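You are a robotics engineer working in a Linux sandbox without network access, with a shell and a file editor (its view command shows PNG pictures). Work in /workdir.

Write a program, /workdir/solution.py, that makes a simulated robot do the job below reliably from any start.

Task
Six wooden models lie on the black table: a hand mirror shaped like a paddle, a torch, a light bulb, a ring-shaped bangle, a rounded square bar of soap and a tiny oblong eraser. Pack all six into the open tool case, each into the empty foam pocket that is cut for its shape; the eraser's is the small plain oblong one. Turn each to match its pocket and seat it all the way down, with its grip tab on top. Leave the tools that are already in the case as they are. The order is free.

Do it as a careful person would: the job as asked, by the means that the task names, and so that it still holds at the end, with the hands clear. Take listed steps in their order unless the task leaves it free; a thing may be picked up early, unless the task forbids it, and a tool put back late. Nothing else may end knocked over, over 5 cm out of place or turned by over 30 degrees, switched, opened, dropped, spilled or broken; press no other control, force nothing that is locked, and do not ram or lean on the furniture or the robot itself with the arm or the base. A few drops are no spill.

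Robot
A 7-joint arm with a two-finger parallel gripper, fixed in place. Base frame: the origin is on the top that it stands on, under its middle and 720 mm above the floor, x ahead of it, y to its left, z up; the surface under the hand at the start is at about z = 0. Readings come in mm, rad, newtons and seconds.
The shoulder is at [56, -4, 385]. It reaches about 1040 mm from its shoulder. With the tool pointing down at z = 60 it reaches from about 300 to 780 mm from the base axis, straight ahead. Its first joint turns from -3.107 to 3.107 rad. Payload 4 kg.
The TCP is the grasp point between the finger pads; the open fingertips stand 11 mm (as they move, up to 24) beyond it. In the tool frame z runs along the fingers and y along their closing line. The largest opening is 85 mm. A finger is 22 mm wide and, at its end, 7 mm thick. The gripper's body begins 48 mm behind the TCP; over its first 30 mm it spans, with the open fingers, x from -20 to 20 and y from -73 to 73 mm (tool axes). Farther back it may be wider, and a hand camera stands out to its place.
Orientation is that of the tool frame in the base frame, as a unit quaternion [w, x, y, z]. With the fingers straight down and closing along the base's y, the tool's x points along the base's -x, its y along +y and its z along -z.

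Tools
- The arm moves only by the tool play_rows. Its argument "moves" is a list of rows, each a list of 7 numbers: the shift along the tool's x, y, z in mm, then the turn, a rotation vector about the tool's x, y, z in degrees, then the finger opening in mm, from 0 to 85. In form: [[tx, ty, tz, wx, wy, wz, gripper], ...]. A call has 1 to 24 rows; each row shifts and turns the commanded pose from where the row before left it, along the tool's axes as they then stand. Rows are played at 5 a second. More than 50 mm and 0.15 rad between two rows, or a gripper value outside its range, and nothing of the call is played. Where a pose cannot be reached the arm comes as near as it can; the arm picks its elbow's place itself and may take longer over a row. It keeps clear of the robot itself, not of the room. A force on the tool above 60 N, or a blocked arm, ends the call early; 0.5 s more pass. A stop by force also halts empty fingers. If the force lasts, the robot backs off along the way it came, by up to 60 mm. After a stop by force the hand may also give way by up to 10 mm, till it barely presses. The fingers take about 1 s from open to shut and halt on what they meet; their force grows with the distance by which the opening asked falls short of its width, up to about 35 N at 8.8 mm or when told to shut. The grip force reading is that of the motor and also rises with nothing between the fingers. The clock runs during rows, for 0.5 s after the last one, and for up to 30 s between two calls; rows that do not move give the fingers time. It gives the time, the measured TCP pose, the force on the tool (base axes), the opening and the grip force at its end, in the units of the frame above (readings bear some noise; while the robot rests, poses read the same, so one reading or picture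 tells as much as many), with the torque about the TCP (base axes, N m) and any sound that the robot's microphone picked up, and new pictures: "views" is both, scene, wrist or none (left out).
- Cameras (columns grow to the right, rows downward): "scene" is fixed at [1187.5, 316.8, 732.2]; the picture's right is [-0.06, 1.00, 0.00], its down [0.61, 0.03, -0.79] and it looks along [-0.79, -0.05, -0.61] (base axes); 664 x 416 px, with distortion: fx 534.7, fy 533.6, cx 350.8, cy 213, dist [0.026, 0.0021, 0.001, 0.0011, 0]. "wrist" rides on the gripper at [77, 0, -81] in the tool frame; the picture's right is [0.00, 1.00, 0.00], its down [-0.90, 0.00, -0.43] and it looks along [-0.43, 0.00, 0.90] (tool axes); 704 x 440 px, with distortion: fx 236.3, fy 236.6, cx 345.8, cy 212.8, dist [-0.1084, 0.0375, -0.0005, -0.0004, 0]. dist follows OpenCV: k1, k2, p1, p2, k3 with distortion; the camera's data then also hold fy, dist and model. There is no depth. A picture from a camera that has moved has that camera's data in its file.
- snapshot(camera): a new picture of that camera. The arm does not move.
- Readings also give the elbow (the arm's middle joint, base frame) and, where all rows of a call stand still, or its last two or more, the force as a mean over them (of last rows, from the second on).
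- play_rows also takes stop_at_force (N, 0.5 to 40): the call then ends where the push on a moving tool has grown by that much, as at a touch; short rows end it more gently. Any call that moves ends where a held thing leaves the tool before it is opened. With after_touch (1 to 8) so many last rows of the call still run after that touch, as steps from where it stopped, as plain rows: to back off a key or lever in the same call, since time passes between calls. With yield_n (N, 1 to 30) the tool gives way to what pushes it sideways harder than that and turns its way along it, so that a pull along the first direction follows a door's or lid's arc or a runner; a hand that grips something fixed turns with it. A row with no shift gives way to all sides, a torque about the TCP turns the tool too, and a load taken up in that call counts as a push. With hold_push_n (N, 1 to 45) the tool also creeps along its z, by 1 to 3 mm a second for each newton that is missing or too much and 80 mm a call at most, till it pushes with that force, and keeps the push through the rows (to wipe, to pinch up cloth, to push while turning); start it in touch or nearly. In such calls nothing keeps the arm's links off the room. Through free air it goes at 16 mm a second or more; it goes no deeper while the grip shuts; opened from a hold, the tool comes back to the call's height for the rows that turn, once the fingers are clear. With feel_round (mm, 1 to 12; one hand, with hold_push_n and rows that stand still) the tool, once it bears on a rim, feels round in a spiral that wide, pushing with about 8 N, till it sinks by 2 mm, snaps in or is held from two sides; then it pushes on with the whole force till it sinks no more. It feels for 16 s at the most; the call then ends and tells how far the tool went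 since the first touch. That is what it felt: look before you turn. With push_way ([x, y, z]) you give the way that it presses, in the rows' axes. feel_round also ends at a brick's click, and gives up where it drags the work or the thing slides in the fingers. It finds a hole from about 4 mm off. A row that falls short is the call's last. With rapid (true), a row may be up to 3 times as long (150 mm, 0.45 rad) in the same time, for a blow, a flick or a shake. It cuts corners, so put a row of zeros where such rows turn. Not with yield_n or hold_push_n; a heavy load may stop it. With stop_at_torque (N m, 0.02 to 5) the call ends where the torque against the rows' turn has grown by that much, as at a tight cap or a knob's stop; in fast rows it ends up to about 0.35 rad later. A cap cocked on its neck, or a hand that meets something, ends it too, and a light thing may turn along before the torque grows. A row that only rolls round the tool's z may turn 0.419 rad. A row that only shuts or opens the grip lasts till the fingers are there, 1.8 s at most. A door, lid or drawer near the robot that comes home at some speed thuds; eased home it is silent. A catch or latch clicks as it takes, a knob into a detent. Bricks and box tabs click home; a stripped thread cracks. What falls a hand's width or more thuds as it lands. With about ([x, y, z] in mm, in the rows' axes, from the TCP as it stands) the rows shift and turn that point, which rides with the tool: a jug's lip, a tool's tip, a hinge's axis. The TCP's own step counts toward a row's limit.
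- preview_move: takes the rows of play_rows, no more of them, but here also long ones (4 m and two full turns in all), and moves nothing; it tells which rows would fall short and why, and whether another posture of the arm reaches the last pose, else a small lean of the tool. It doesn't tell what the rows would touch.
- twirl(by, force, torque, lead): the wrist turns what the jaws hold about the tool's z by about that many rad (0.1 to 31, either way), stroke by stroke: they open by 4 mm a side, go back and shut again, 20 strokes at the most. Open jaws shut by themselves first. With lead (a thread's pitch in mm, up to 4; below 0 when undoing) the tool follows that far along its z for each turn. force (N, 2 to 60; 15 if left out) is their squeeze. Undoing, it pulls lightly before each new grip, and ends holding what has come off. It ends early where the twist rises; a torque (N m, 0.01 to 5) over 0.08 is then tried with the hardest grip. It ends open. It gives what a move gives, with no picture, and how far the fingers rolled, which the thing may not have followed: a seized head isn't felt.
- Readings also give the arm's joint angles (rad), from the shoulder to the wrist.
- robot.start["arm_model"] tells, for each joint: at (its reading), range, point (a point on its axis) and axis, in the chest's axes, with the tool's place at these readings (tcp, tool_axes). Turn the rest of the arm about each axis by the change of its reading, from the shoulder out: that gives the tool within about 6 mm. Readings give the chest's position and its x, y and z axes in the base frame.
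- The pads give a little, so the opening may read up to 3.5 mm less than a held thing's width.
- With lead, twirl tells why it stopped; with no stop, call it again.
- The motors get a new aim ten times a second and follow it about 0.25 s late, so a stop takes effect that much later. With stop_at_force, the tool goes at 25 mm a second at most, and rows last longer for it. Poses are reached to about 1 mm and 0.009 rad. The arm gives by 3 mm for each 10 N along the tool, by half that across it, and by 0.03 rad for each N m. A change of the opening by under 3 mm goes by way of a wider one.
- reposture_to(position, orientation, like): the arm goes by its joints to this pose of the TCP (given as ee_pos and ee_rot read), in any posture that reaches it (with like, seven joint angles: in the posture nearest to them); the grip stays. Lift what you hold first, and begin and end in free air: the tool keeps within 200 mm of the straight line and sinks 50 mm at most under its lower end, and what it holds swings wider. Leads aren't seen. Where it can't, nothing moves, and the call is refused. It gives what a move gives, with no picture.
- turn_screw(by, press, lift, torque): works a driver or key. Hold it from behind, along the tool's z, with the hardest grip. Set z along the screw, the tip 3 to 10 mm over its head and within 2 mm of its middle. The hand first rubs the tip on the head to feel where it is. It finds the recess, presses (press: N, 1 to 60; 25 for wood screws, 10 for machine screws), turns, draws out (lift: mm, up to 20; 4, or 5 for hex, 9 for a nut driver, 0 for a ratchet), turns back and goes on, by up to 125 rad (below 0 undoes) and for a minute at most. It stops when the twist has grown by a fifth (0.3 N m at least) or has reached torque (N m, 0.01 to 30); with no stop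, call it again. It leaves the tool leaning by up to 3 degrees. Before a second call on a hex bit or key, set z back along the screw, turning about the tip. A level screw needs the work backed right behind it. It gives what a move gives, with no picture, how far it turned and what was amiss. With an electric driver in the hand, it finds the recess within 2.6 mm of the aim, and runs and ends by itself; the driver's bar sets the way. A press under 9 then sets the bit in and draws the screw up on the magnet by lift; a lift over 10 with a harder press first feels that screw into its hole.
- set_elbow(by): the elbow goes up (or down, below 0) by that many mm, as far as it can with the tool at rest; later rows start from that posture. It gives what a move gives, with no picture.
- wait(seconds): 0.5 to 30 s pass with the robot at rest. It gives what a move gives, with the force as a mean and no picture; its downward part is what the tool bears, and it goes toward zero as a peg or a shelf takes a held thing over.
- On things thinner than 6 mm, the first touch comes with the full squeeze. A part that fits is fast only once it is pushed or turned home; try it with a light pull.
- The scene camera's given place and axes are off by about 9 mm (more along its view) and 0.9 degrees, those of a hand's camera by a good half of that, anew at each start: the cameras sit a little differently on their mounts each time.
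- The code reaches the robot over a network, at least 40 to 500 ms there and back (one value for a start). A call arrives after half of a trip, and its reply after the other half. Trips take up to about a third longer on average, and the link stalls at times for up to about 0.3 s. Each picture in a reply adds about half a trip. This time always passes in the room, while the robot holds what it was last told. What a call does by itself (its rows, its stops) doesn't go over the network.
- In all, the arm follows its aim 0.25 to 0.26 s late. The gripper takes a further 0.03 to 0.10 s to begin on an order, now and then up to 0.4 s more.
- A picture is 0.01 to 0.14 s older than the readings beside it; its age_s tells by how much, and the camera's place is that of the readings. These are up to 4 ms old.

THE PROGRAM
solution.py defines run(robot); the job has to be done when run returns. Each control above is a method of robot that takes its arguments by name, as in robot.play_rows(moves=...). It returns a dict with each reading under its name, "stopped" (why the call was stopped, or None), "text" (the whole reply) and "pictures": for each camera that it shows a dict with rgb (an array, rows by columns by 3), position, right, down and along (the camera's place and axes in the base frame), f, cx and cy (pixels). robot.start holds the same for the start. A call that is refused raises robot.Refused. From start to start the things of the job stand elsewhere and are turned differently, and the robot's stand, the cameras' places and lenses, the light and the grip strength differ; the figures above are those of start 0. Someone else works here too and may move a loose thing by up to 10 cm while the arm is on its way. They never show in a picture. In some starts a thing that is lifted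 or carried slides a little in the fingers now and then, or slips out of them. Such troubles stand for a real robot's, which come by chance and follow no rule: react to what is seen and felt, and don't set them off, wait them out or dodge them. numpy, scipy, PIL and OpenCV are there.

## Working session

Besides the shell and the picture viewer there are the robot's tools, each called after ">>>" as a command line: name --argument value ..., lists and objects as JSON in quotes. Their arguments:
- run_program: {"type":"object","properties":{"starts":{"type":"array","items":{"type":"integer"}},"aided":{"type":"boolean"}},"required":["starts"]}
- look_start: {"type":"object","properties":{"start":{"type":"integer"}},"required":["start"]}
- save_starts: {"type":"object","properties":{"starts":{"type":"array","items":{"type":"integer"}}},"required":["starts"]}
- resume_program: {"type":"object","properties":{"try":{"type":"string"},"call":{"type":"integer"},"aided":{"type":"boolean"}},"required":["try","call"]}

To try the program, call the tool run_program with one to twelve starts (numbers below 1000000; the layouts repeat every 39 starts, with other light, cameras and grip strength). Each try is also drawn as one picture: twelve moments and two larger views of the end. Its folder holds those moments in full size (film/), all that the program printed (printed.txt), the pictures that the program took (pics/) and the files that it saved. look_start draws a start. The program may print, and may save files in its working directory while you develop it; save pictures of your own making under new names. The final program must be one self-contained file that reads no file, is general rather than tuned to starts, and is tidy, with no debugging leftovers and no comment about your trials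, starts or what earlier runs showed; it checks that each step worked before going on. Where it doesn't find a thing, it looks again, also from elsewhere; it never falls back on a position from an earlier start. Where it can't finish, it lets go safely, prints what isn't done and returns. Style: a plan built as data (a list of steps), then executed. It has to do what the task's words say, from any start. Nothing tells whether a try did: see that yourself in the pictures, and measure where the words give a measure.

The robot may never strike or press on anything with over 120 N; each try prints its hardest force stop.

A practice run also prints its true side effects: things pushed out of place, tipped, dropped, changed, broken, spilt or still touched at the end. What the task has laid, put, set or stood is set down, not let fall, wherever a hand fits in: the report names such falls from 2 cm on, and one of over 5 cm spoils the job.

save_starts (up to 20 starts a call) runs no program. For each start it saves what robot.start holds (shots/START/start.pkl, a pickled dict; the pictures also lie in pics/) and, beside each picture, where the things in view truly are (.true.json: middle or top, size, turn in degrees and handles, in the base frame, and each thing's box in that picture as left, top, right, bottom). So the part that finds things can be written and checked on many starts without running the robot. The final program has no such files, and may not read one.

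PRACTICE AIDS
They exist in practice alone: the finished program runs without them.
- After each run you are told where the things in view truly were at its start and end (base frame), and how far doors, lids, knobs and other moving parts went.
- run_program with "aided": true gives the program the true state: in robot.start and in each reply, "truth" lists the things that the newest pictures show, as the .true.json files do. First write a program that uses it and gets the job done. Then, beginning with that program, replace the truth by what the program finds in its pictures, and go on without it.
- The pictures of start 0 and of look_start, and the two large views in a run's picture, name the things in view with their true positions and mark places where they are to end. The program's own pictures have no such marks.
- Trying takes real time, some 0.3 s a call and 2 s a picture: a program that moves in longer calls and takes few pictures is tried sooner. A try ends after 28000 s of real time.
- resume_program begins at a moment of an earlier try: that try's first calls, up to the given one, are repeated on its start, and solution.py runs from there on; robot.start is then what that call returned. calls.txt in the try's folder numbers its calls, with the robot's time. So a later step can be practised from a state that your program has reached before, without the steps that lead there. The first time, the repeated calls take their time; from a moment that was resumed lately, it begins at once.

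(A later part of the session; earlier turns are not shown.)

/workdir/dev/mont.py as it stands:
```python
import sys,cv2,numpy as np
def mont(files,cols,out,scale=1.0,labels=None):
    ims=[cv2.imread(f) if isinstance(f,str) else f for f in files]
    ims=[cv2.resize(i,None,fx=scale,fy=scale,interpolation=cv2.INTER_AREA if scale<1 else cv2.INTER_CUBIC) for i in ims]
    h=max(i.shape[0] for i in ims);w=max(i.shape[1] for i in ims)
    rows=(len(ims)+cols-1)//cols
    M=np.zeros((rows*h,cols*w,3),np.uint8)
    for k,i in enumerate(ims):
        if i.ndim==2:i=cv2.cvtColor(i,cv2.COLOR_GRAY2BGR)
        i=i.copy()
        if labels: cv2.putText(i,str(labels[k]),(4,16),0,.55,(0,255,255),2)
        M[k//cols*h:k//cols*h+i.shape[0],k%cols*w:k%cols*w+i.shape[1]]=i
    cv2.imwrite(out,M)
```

View /workdir/dev/m1.png

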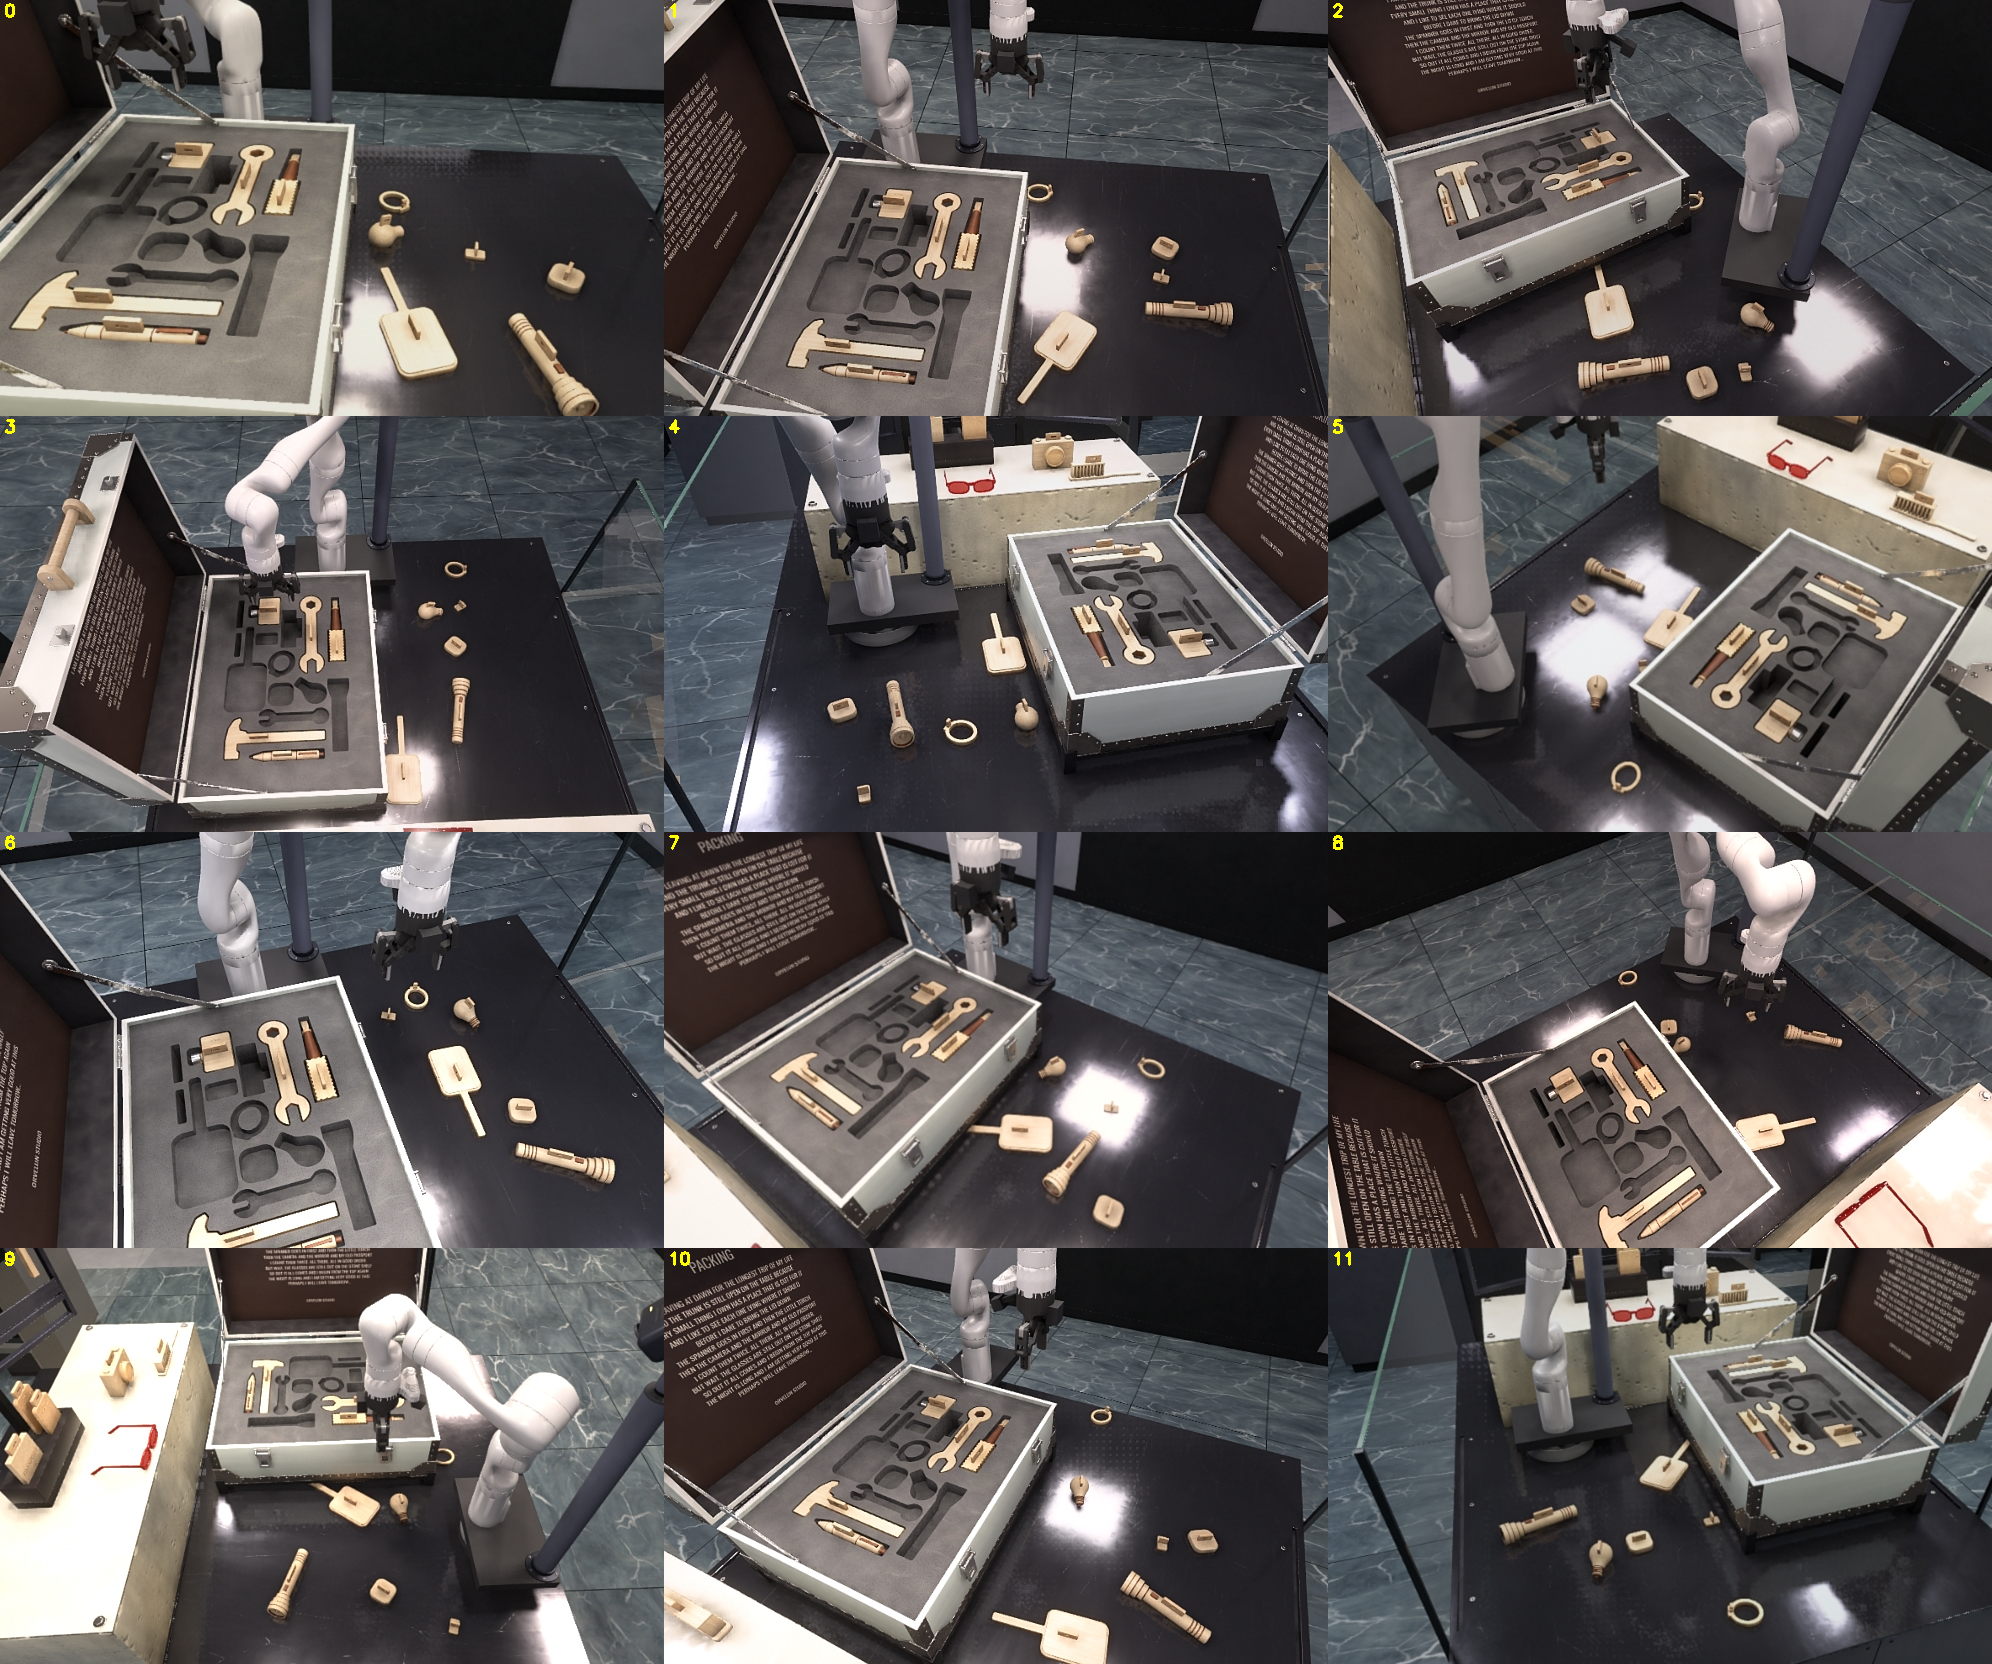

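View /workdir/dev/m2.png

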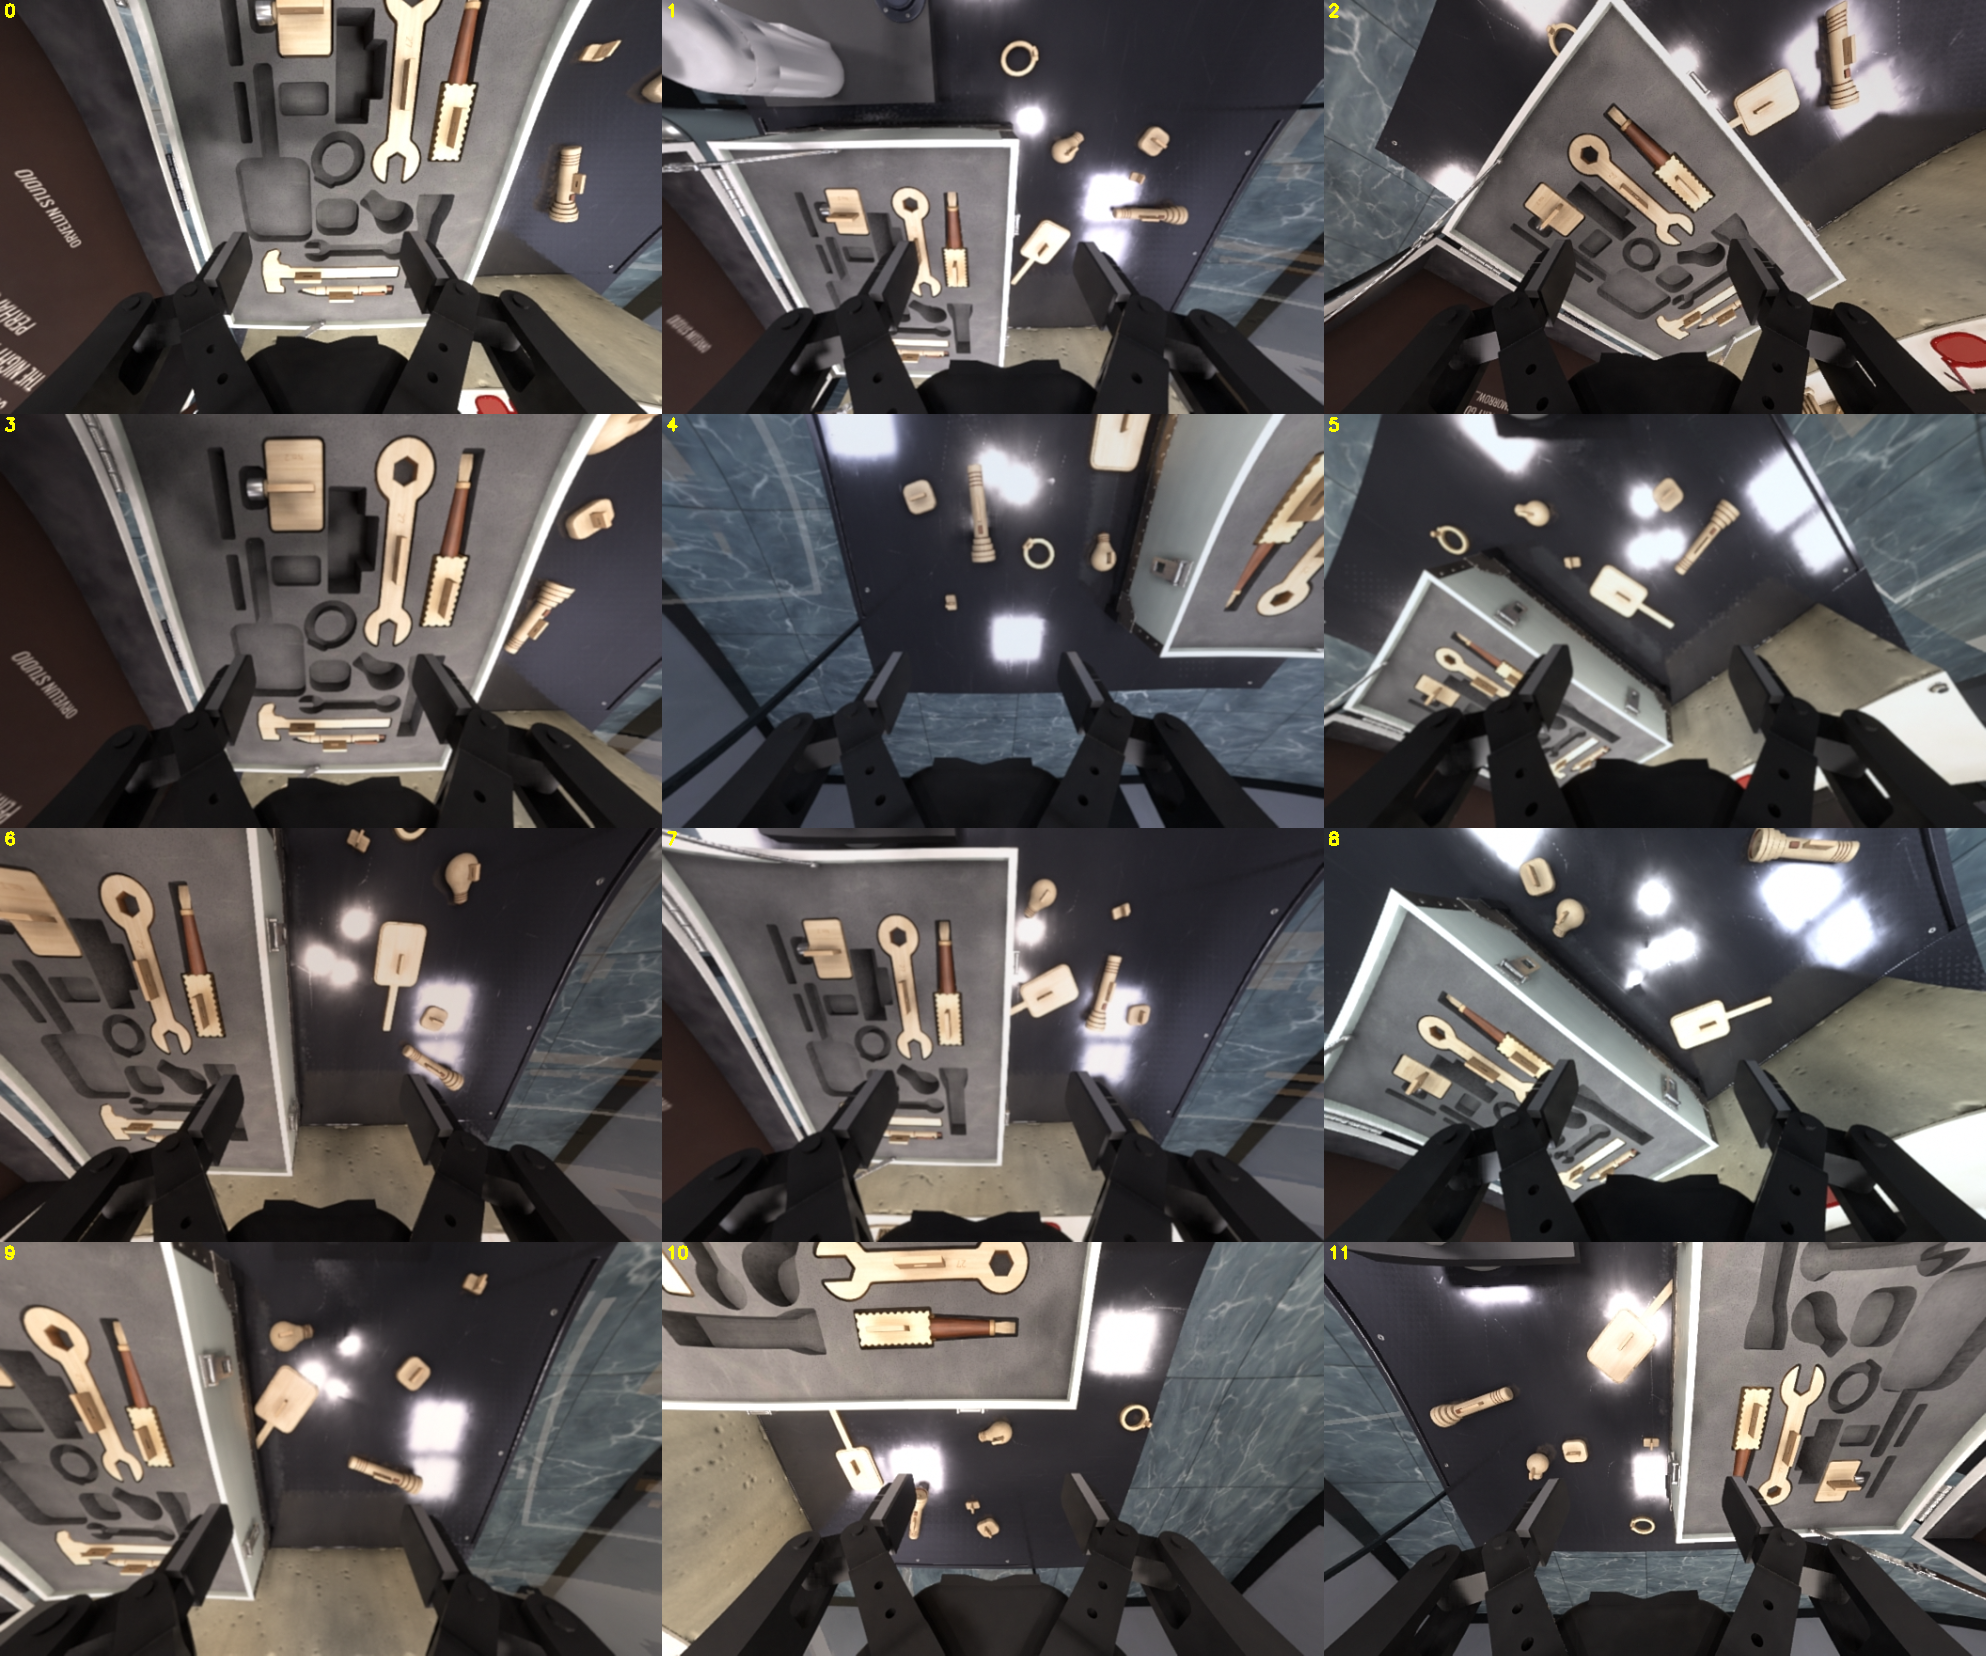

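```bash
cd /workdir/dev; cat > tab.py <<'E'
import json,pickle,numpy as np
REF={'mirror pocket':(494,-97,0),'bangle pocket':(486,-2,60),'eraser pocket':(404,-47,-90),'soap pocket':(580,-1,-90),'bulb pocket':(571,79,-128),'torch pocket':(642,156,180),'large wooden spanner':(388,82,1),'wooden screwdriver':(376,155,180),'wooden perfume bottle':(307,-54,92)}
def truth(s):
    T={}
    for c in('scene','wrist'):
        for x in json.load(open(f'../shots/{s}/pics/000_{c}.true.json'))['things']: T[x['name']]=x
    return T
def fit(A,B):
    a,b=A.mean(0),B.mean(0);H=(A-a).T@(B-b);th=np.arctan2(H[0,1]-H[1,0],H[0,0]+H[1,1]);R=np.array([[np.cos(th),-np.sin(th)],[np.sin(th),np.cos(th)]]);return th,R,b-R@a
def casepose(T):
    n=[k for k in REF if k in T]
    A=np.array([REF[k][:2] for k in n],float)-[500,0];B=np.array([T[k].get('top',T[k].get('centre'))[:2] for k in n])
    return fit(A,B)
if __name__=='__main__':
  acc={};names={}
  for s in range(28):
    T=truth(s);th,R,t=casepose(T)
    print(s,'case',t.round(),np.degrees(th).round(1),'robot in case',(R.T@-t).round(),end=' | ')
    for k,x in T.items():
        p=np.array(x.get('top',x.get('centre')))
        q=R.T@(p[:2]-t)
        names[k]=x
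        acc.setdefault(k,[]).append([*q,p[2],(x.get('yaw',0)-np.degrees(th)+170)%360-170,np.hypot(*p[:2]),np.degrees(np.arctan2(p[1],p[0]))])
        if k.startswith('wooden') and p[2]<60: print(k.split()[-1][:3],q.round().astype(int),int(np.hypot(*p[:2])),x['tilt'],end=' ')
    print()
  np.set_printoptions(suppress=True,linewidth=200)
  for k,v in acc.items():
    v=np.array(v);print(k,len(v),v.mean(0).round(2)[:4],v.min(0).round(1),v.max(0).round(1),names[k].get('size'))
E
python tab.py
```

```text
0 case [500.   0.] 0.0 robot in case [-500.    0.] | mir [  5 382] 633 0 ban [-356  363] 390 0 era [-181  531] 619 0 bar [-119  700] 796 0 bul [-212  346] 450 2 tor [ 99 609] 854 0 
1 case [500. 100.] 0.0 robot in case [-500. -100.] | mir [ 66 366] 733 0 ban [-468  286] 387 0 era [-198  628] 788 0 bar [-297  643] 770 0 bul [-281  415] 559 2 tor [-93 683] 882 0 
2 case [672.  36.] 45.0 robot in case [-500.  450.] | mir [-14 340] 497 0 ban [-407  164] 300 0 era [-199  704] 393 0 bar [-102  674] 456 0 bul [-304  620] 259 2 tor [ 31 562] 542 0 
3 case [ 500. -150.] 0.0 robot in case [-500.  150.] | mir [208 335] 731 0 ban [-487  606] 456 0 era [-323  597] 480 0 bar [-159  552] 527 0 bul [-295  486] 393 2 tor [ 74 524] 685 0 
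4 case [300. 650.] -180.0 robot in case [300. 650.] | mir [139 328] 360 0 ban [-174  477] 504 0 era [-304  696] 605 0 bar [-50 750] 364 0 bul [-164  324] 567 2 tor [-89 618] 390 0 
5 case [ 813. -106.] 45.0 robot in case [-500.  650.] | mir [ 48 423] 593 0 ban [-431  205] 450 0 era [-156  387] 432 0 bar [-94 677] 406 0 bul [-303  419] 302 2 tor [ 44 670] 544 0 
6 case [500. -50.] 0.0 robot in case [-500.   50.] | mir [-57 511] 639 0 ban [-378  510] 475 0 era [-335  409] 395 0 bar [ 38 626] 788 0 bul [-270  619] 613 2 tor [180 647] 904 0 
7 case [500.  50.] 0.0 robot in case [-500.  -50.] | mir [-35 340] 606 0 ban [-470  586] 636 0 era [-268  547] 640 0 bar [ -2 662] 868 0 bul [-282  340] 446 2 tor [-65 539] 732 0 
8 case [ 813. -105.] 45.1 robot in case [-499.  650.] | mir [226 443] 754 0 ban [-592  363] 301 0 era [-158  659] 341 0 bar [-293  367] 350 0 bul [-195  348] 429 2 tor [ 49 776] 562 0 
9 case [ 500. -450.] 0.0 robot in case [-500.  450.] | mir [-25 308] 495 0 ban [-384  158] 314 0 era [-316  735] 339 0 bar [-137  632] 406 0 bul [-215  367] 296 2 tor [119 593] 635 0 
10 case [ 150. -500.] -90.1 robot in case [-500. -150.] | mir [187 453] 914 0 ban [-580  352] 508 0 era [-150  641] 865 0 bar [-198  734] 934 0 bul [-212  392] 613 2 tor [ 29 675] 980 0 
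11 case [300. 650.] 180.0 robot in case [300. 650.] | mir [ 79 335] 384 0 ban [-498  341] 855 0 era [-200  312] 603 0 bar [-221  516] 537 0 bul [-264  624] 564 2 tor [-84 749] 396 0 
12 case [500.  50.] 0.0 robot in case [-500.  -50.] | mir [126 290] 712 0 ban [-231  611] 713 0 era [-329  746] 814 0 bar [-112  711] 854 0 bul [-226  493] 608 2 tor [ 19 582] 817 0 
13 case [500.   0.] 0.0 robot in case [-500.    0.] | mir [168 347] 752 0 ban [-482  467] 467 0 era [-227  470] 543 0 bar [-166  609] 694 0 bul [-208  396] 492 2 tor [177 662] 946 0 
14 case [ 500. -150.] -0.0 robot in case [-500.  150.] | mir [-11 356] 530 0 ban [-428  417] 276 0 era [-298  674] 561 0 bar [-242  482] 420 0 bul [-200  347] 358 2 tor [-65 660] 670 0 
15 case [743. -35.] 45.0 robot in case [-500.  550.] | mir [127 570] 627 0 ban [-465  192] 359 0 era [-310  702] 243 0 bar [-188  684] 339 0 bul [-212  442] 307 2 tor [ 18 768] 561 0 
16 case [500. 100.] 0.0 robot in case [-500. -100.] | mir [208 402] 867 0 ban [-402  275] 387 0 era [-311  562] 688 0 bar [-254  751] 885 0 bul [-110  423] 652 2 tor [123 643] 969 0 
17 case [500.   0.] 0.0 robot in case [-500.    0.] | mir [-32 336] 576 0 ban [-410  441] 450 0 era [-322  326] 371 0 bar [-235  657] 708 0 bul [-276  442] 495 2 tor [ 99 703] 923 0 
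18 case [500. -50.] -0.0 robot in case [-500.   50.] | mir [ 34 281] 581 0 ban [-389  459] 423 0 era [-223  526] 550 0 bar [-221  640] 652 0 bul [-242  352] 397 2 tor [ 73 591] 788 0 
19 case [ 813. -105.] 45.1 robot in case [-499.  650.] | mir [  2 615] 502 0 ban [-531  356] 295 0 era [-195  666] 305 0 bar [-101  408] 466 0 bul [-202  379] 402 2 tor [218 610] 718 0 
20 case [508.  -2.] 0.0 robot in case [-508.    2.] | mir [ 46 343] 650 0 ban [-511  532] 530 0 era [-270  699] 736 0 bar [-132  740] 828 0 bul [-192  440] 540 2 tor [ 16 732] 898 0 
21 case [500.  50.] 0.0 robot in case [-500.  -50.] | mir [155 380] 783 0 ban [-399  438] 498 0 era [-141  507] 662 0 bar [-202  610] 724 0 bul [-176  345] 510 2 tor [129 630] 926 0 
22 case [ 150. -500.] -90.1 robot in case [-500. -150.] | mir [193 462] 924 0 ban [-401  227] 389 0 era [-167  385] 630 0 bar [-321  657] 826 0 bul [-36 346] 679 2 tor [-138  551] 789 0 
23 case [500.  50.] 0.0 robot in case [-500.  -50.] | mir [ 13 363] 658 0 ban [-465  465] 516 0 era [-211  520] 639 0 bar [-76 666] 832 0 bul [-235  374] 500 2 tor [180 650] 975 0 
24 case [500. 100.] 0.0 robot in case [-500. -100.] | mir [-22 315] 633 0 ban [-370  432] 547 0 era [-286  621] 752 0 bar [-132  628] 815 0 bul [-222  440] 607 2 tor [232 489] 939 0 
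25 case [500.   0.] 0.0 robot in case [-500.    0.] | mir [228 360] 812 0 ban [-176  411] 523 0 era [-305  687] 714 0 bar [-113  619] 730 0 bul [-328  594] 618 2 tor [ 54 727] 914 0 
26 case [ 150. -500.] -90.1 robot in case [-500. -150.] | mir [ 75 285] 721 0 ban [-571  475] 629 0 era [-321  732] 900 0 bar [-182  624] 837 0 bul [-222  392] 609 2 tor [ 18 582] 897 0 
27 case [500. -50.] 0.0 robot in case [-500.   50.] | mir [108 354] 679 0 ban [-204  545] 576 0 era [-300  398] 401 0 bar [-271  687] 676 0 bul [-205  392] 451 2 tor [-10 616] 748 0 
wooden hand mirror 28 [ 80.13 379.39  18.    42.32] [ -57.   281.    18.  -170.   360.   -52.9] [228.  614.7  18.  179.  924.6  63.4] [260.0, 104.0, 36.0]
mirror pocket 28 [ -5.96 -96.83 189.32  -0.  ] [ -6.3 -97.  189.   -0.1 494.  -83.9] [ -5.4 -96.1 198.    0.1 895.1  67.7] [266.0, 110.0]
wooden bangle 28 [-416.44  398.34   16.     21.07] [-591.7  158.1   16.  -162.   276.5  -68.3] [-174.   611.    16.   183.1  855.7   90.3] [67.0, 79.0, 32.0]
bangle pocket 28 [-13.95  -2.1  191.32  60.  ] [-14.4  -2.9 191.   59.9 486.  -73.1] [-13.3  -1.7 200.   60.1 813.5  64.3] [74.0, 85.0]
wooden eraser 28 [-250.12  573.78   16.      0.18] [-335.   312.    16.  -157.   243.5  -31.9] [-141.   746.    16.   169.9  900.2   85.2] [40.0, 24.0, 31.0]
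eraser pocket 28 [-95.95 -46.93 193.21 -90.  ] [-96.  -47.2 193.  -90.1 404.  -75.7] [-95.4 -46.3 199.  -89.9 805.1  60.4] [46.0, 30.0]
wooden soap bar 28 [-163.61  632.3    20.     25.21] [-320.6  366.9   20.  -151.   339.3  -22.4] [ 38.  750.9  20.  187.  934.5  74.7] [62.0, 62.0, 39.0]
soap pocket 28 [ 80.03  -0.94 185.43 -90.  ] [ 79.6  -1.1 185.  -90.1 580.  -75.6] [ 80.4  -0.6 197.  -89.9 871.4  71.3] [68.0, 68.0]
wooden light bulb 28 [-224.68  424.88   38.     37.89] [-328.   324.    38.  -149.   259.6  -43.1] [-36.3 624.   38.  184.9 679.2  86. ] [88.0, 56.0, 77.0]
bulb pocket 23 [  71.03   79.04  165.48 -128.  ] [  70.9   78.9  165.  -128.1  571.7  -68.1] [  71.6   79.3  176.  -127.9  807.    68.1] [96.0, 62.0]
wooden torch 28 [ 51.38 637.15  29.     9.78] [-137.5  489.    29.  -137.1  390.3  -35.3] [232.  775.8  29.  186.  980.6  67.8] [200.0, 53.0, 58.0]
torch pocket 28 [141.95 155.82 173.46 180.  ] [141.5 155.2 173.  179.9 518.7 -64.6] [142.2 156.1 186.  180.1 809.8  72.3] [204.0, 59.0]
large wooden spanner 21 [-112.13   81.92  211.29    0.99] [-112.8   81.1  211.     0.9  389.3  -59.1] [-112.    82.1  217.     1.1  701.7   54. ] [261.0, 67.0, 37.0]
wooden perfume bottle 14 [-193.03  -53.92  209.21   85.44] [-193.4  -54.1  209.    -0.   307.   -72.6] [-192.9  -52.8  212.    92.1  589.6    8.5] [48.0, 94.0, 83.0]
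perfume bottle cap 5 [-193.06  -90.8   197.6    72.21] [-193.4  -91.1  197.     1.   309.7  -79.1] [-192.9  -89.8  200.    90.1  390.3   -7.6] [24.0, 24.0, 19.0]
wooden screwdriver 22 [-124.03  154.96  205.    179.99] [-124.6  154.6  205.   179.9  376.   -51. ] [-123.8  155.3  205.   180.1  651.8   49.4] [217.0, 41.0, 53.0]
near case latch 22 [-167.04  275.95  168.     16.36] [-167.6  275.5  168.   -45.1  356.   -38. ] [-166.8  276.3  168.   180.   598.3   48.5] None
near stay arm 7 [-312.44  -93.96  262.14   -6.44] [-314.4  -94.8  262.   -45.1  188.1  -73.4] [-311.9  -93.2  263.    90.1  767.3    1.8] None
far case latch 4 [193.24 275.73 168.    33.72] [193.  275.  168.  -45.1 389.  -14.1] [193.7 276.  168.  180.  788.1  74. ] None
tool case lid 1 [  13. -329.  477.    0.] [  13.  -329.   477.     0.   584.   -28.5] [  13.  -329.   477.     0.   584.   -28.5] None
near stay link 1 [-307.74 -216.22  357.     90.07] [-307.7 -216.2  357.    90.1  203.  -109. ] [-307.7 -216.2  357.    90.1  203.  -109. ] None
```

```bash
cd /workdir/dev; python -c "
from tab import *
for s in range(28):
    T=truth(s)
    if T['mirror pocket']['top'][2]!=189 or 'tool case lid' in T or 'near stay link' in T:
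        print(s)
        for k,x in T.items():
            if T['mirror pocket']['top'][2]!=189 or 'lid' in k or 'stay' in k: print('  ',{a:b for a,b in x.items() if a!='box'})
from mont import mont
mont([f'../shots/{s}/pics/000_scene.png' for s in range(12,28)],4,'m1.png',.75,list(range(12,28)))
"
```

```text
12
   {'name': 'tool case lid', 'centre': [513.0, -279.0, 477.0], 'handles': [[513.0, -273.0, 756.0]], 'moves': 'turns', 'axis': [1.0, 0.0, 0.0], 'pivot': [513.0, -189.0, 223.0], 'now': 93.9, 'shut_open': [0.0, 94.0]}
20
   {'name': 'wooden hand mirror', 'centre': [554.0, 341.0, 18.0], 'size': [260.0, 104.0, 36.0], 'yaw': 160.0, 'tilt': 0, 'foot_top_z': [0.0, 36.0]}
   {'name': 'mirror pocket', 'top': [503.0, -99.0, 198.0], 'size': [266.0, 110.0], 'yaw': 0.0}
   {'name': 'wooden bangle', 'centre': [-3.0, 530.0, 16.0], 'size': [67.0, 79.0, 32.0], 'yaw': -81.0, 'tilt': 0, 'foot_top_z': [0.0, 32.0]}
   {'name': 'bangle pocket', 'top': [494.0, -5.0, 200.0], 'size': [74.0, 85.0], 'yaw': 60.0}
   {'name': 'wooden eraser', 'centre': [238.0, 697.0, 16.0], 'size': [40.0, 24.0, 31.0], 'yaw': 24.0, 'tilt': 0, 'foot_top_z': [0.0, 31.0]}
   {'name': 'eraser pocket', 'top': [413.0, -49.0, 199.0], 'size': [46.0, 30.0], 'yaw': -90.0}
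   {'name': 'wooden soap bar', 'centre': [376.0, 738.0, 20.0], 'size': [62.0, 62.0, 39.0], 'yaw': 88.0, 'tilt': 0, 'foot_top_z': [0.0, 39.0]}
   {'name': 'soap pocket', 'top': [588.0, -3.0, 197.0], 'size': [68.0, 68.0], 'yaw': -90.0}
   {'name': 'wooden light bulb', 'centre': [316.0, 438.0, 38.0], 'size': [88.0, 56.0, 77.0], 'yaw': 53.0, 'tilt': 2, 'foot_top_z': [-1.0, 78.0]}
   {'name': 'bulb pocket', 'top': [580.0, 77.0, 176.0], 'size': [96.0, 62.0], 'yaw': -128.0}
   {'name': 'wooden torch', 'centre': [524.0, 730.0, 29.0], 'size': [200.0, 53.0, 58.0], 'yaw': -8.0, 'tilt': 0, 'foot_top_z': [0.0, 58.0]}
   {'name': 'torch pocket', 'top': [650.0, 154.0, 186.0], 'size': [204.0, 59.0], 'yaw': -180.0}
   {'name': 'large wooden spanner', 'centre': [396.0, 79.0, 217.0], 'size': [261.0, 67.0, 37.0], 'yaw': 1.0, 'tilt': 2, 'foot_top_z': [195.0, 240.0]}
   {'name': 'wooden perfume bottle', 'centre': [315.0, -55.0, 212.0], 'size': [48.0, 94.0, 83.0], 'yaw': 0.0, 'tilt': 90, 'foot_top_z': [187.0, 238.0]}
   {'name': 'perfume bottle cap', 'centre': [315.0, -92.0, 200.0], 'size': [24.0, 24.0, 19.0], 'yaw': 1.0, 'tilt': 90, 'foot_top_z': [188.0, 213.0]}
   {'name': 'near stay arm', 'centre': [194.0, -97.0, 263.0], 'moves': 'turns', 'axis': [-1.0, 0.0, -0.03], 'pivot': [198.0, -31.0, 215.0], 'now': -0.0, 'shut_open': [-4.0, 175.0]}
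26
   {'name': 'near stay link', 'centre': [-66.0, -192.0, 357.0], 'handles': [[-29.0, -192.0, 326.0]], 'moves': 'turns', 'axis': [0.0, -1.0, 0.0], 'pivot': [-10.0, -190.0, 310.0], 'now': -0.0, 'shut_open': [0.0, 178.0]}
   {'name': 'near stay arm', 'centre': [56.0, -188.0, 262.0], 'moves': 'turns', 'axis': [0.0, 1.0, 0.0], 'pivot': [123.0, -190.0, 215.0], 'now': -0.0, 'shut_open': [-4.0, 175.0]}
```

View /workdir/dev/m1.png

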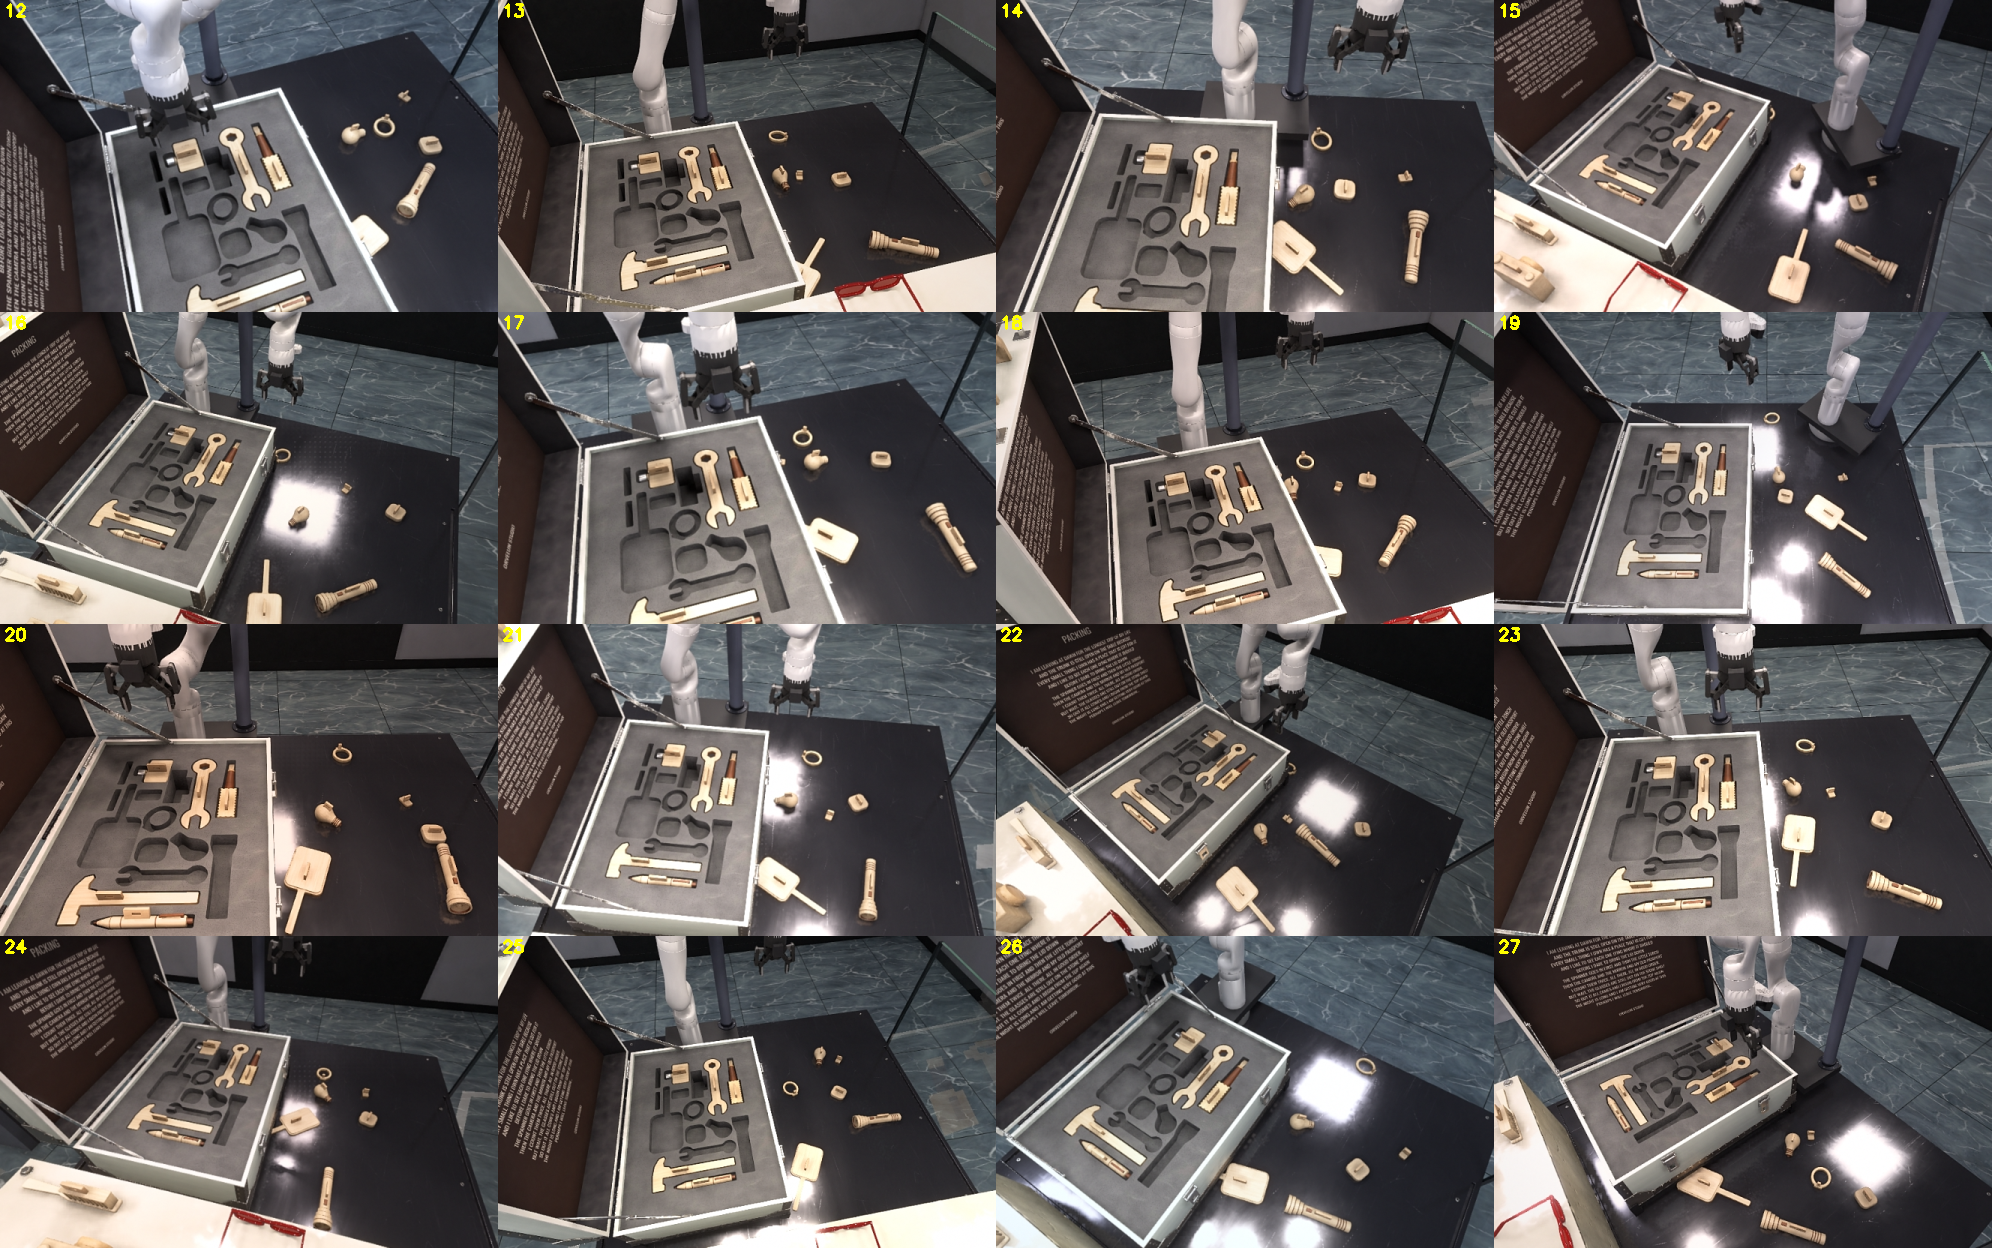

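```bash
cd /workdir/dev; cat > explib.py <<'E'
import pickle, numpy as np, cv2
from scipy.spatial.transform import Rotation as Rot
def rotv(v): return Rot.from_rotvec(v).as_matrix()
def rz(a): return rotv([0,0,a])
DOWN=np.diag([-1.,1,-1])
def pose(r):
    w,x,y,z=r['ee_rot']; return np.array(r['ee_pos'],float),Rot.from_quat([x,y,z,w]).as_matrix()
class X:
    def __init__(s,robot):
        s.robot=robot;s.r=robot.start;s.log=[('start',robot.start)];s.g=85;s.T={}
        s.upd(s.r)
    def upd(s,r):
        if 'ee_pos' in r: s.r=r
        t=r.get('truth')
        if t:
            if isinstance(t,dict): t=t.get('things',[]) if 'things' in t else [x for v in t.values() for x in (v['things'] if isinstance(v,dict) else v)]
            for x in t: s.T[x['name']]=x
    def rows(s,p,R,step=45):
        p0,R0=pose(s.r);d=np.array(p)-p0;w=Rot.from_matrix(R0.T@R).as_rotvec()
        n=int(max(1,np.ceil(np.linalg.norm(d)/step),np.ceil(np.linalg.norm(w)/.14)))
        return [[*((R0@rotv(w*i/n)).T@d/n),*np.degrees(w/n),s.g] for i in range(n)]
    def go(s,p,R,step=45,tag='go',**k):
        rows=[[float(v) for v in r] for r in s.rows(p,R,step)]
        for i in range(0,len(rows),24):
            r=s.robot.play_rows(moves=rows[i:i+24],**k);s.upd(r)
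            if r['stopped']: print('STOP',r['stopped']);break
        p1,R1=pose(r)
        print(tag,'t',r['time_s'],'err',(p1-p).round(1),np.degrees(Rot.from_matrix(R1@R.T).as_rotvec()).round(2),'q',r['joint angles'],'F',r['wrist_force'])
        s.log.append((tag,r));return r
    def snap(s,tag,cam='wrist'):
        r=s.robot.snapshot(camera=cam);s.upd(r);s.log.append((tag,r));return r
    def grip(s,g):
        s.g=g;r=s.robot.play_rows(moves=[[0,0,0,0,0,0,g]]*2);s.upd(r);print('grip',g,r['finger_gap'],r['finger_force'],r['ee_pos'],r['wrist_force']);s.log.append(('grip',r));return r
    def save(s): 
        for t,r in s.log:
            for p in (r.get('pictures') or {}).values():
                if 'rgb' in p: p['png']=cv2.imencode('.png',p.pop('rgb'))[1]
        pickle.dump([(t,dict(r)) for t,r in s.log],open('log.pkl','wb'))
E
cat explib.py > ../solution.py; cat >> ../solution.py <<'E'
def run(robot):
    x=X(robot)
    print(type(robot.start.get('truth')), list(x.T))
    try:
        first=True
        for n in ['wooden hand mirror','wooden torch','wooden soap bar','wooden eraser','wooden light bulb','wooden bangle']:
            t=x.T[n];c=np.array(t['centre']);az=np.arctan2(c[1],c[0])
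            h={'wooden hand mirror':130,'wooden torch':110,'wooden light bulb':110}.get(n,60)
            R=rz(az+np.pi*0)@DOWN
            p,_=pose(x.r)
            x.go([p[0],p[1],max(p[2],200)],_)
            x.go(c*[1,1,0]+[0,0,200]-R[:,0]*77,R)
            x.go(c*[1,1,0]+[0,0,h]-R[:,0]*77,R)
            r=x.snap(n)
            if first: print(r['text'],list(r)); print(x.log[-2][1]['text']); first=False
            for off in ([-5,0],[50,90],[50,-90],[100,0]):
                x.go(c*[1,1,0]+[0,0,h]-R[:,0]*off[0]+R[:,1]*off[1]*(1 if h>100 else .7),R)
                x.snap(n)
        p,_=pose(x.r)
        x.go([p[0],p[1],400],_)
    finally:
        x.save()
E
python -c "
from tab import *
for s in (27,6,13,25):
    T=truth(s);print(s,[(k,T[k]['centre'][:2],T[k]['yaw']) for k in T if k.startswith('wooden') and T[k]['centre'][2]<60])
"
```

```text
27 [('wooden hand mirror', [608.0, 304.0], -61.0), ('wooden bangle', [296.0, 495.0], 119.0), ('wooden eraser', [200.0, 348.0], -130.0), ('wooden soap bar', [229.0, 637.0], 76.0), ('wooden light bulb', [295.0, 342.0], 35.0), ('wooden torch', [490.0, 566.0], -55.0)]
6 [('wooden hand mirror', [443.0, 461.0], 177.0), ('wooden bangle', [122.0, 460.0], -103.0), ('wooden eraser', [165.0, 359.0], 64.0), ('wooden soap bar', [538.0, 576.0], 70.0), ('wooden light bulb', [230.0, 569.0], 21.0), ('wooden torch', [680.0, 597.0], 57.0)]
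13 [('wooden hand mirror', [668.0, 347.0], -45.0), ('wooden bangle', [18.0, 467.0], 146.0), ('wooden eraser', [273.0, 470.0], 164.0), ('wooden soap bar', [334.0, 609.0], -89.0), ('wooden light bulb', [292.0, 396.0], 9.0), ('wooden torch', [677.0, 662.0], -118.0)]
25 [('wooden hand mirror', [728.0, 360.0], 150.0), ('wooden bangle', [324.0, 411.0], 107.0), ('wooden eraser', [195.0, 687.0], -40.0), ('wooden soap bar', [387.0, 619.0], -133.0), ('wooden light bulb', [172.0, 594.0], -18.0), ('wooden torch', [554.0, 727.0], -91.0)]
```

```bash
cd /workdir/dev; cat explib.py > ../solution.py; cat >> ../solution.py <<'E'
def run(robot):
    x=X(robot)
    print(type(robot.start.get('truth')), list(x.T))
    try:
        first=True
        C=rz(np.pi/4);c0=np.array([813.,-106,0])
        for n in ['wooden hand mirror','wooden torch','wooden eraser','wooden soap bar','wooden light bulb','wooden bangle']:
            t=x.T[n];c=np.array(t['centre']);az=np.arctan2(c[1],c[0]) if 'bangle' in n else np.pi/4
            h={'wooden hand mirror':110,'wooden torch':100,'wooden light bulb':110}.get(n,62)
            R=rz(az)@DOWN
            p,_=pose(x.r)
            x.go([p[0],p[1],max(p[2],280)],_)
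            x.go(c*[1,1,0]+[0,0,280]-R[:,0]*40,R)
            offs=[[60,0],[-30,0],[30,80],[30,-80]]
            if 'soap' in n: offs[-1]=[30,-40]
            if 'bulb' in n: offs[-1]=[120,0]
            for off in offs:
                x.go(c*[1,1,0]+[0,0,h]-R[:,0]*off[0]+R[:,1]*off[1],R)
                r=x.snap(n)
                if first: print(r['text'],list(r)); print(x.log[-2][1]['text']); first=False
        p,_=pose(x.r)
        x.go([p[0],p[1],400],_)
        for u,v,h,a in [(-60,120,380,0),(0,60,380,-20),(-100,80,300,-20),(20,80,300,-20),(100,140,300,-20),(0,-20,300,-30),(-100,-20,300,-40)]:
            x.go(c0+C@[u,v,h],rz(np.radians(a))@DOWN)
            x.snap('case')
        x.snap('case','scene')
        r=robot.preview_move(moves=[[-300,0,0,0,0,0,85]]);print(r)
    finally:
        x.save()
E
```

```text
(no output)
```

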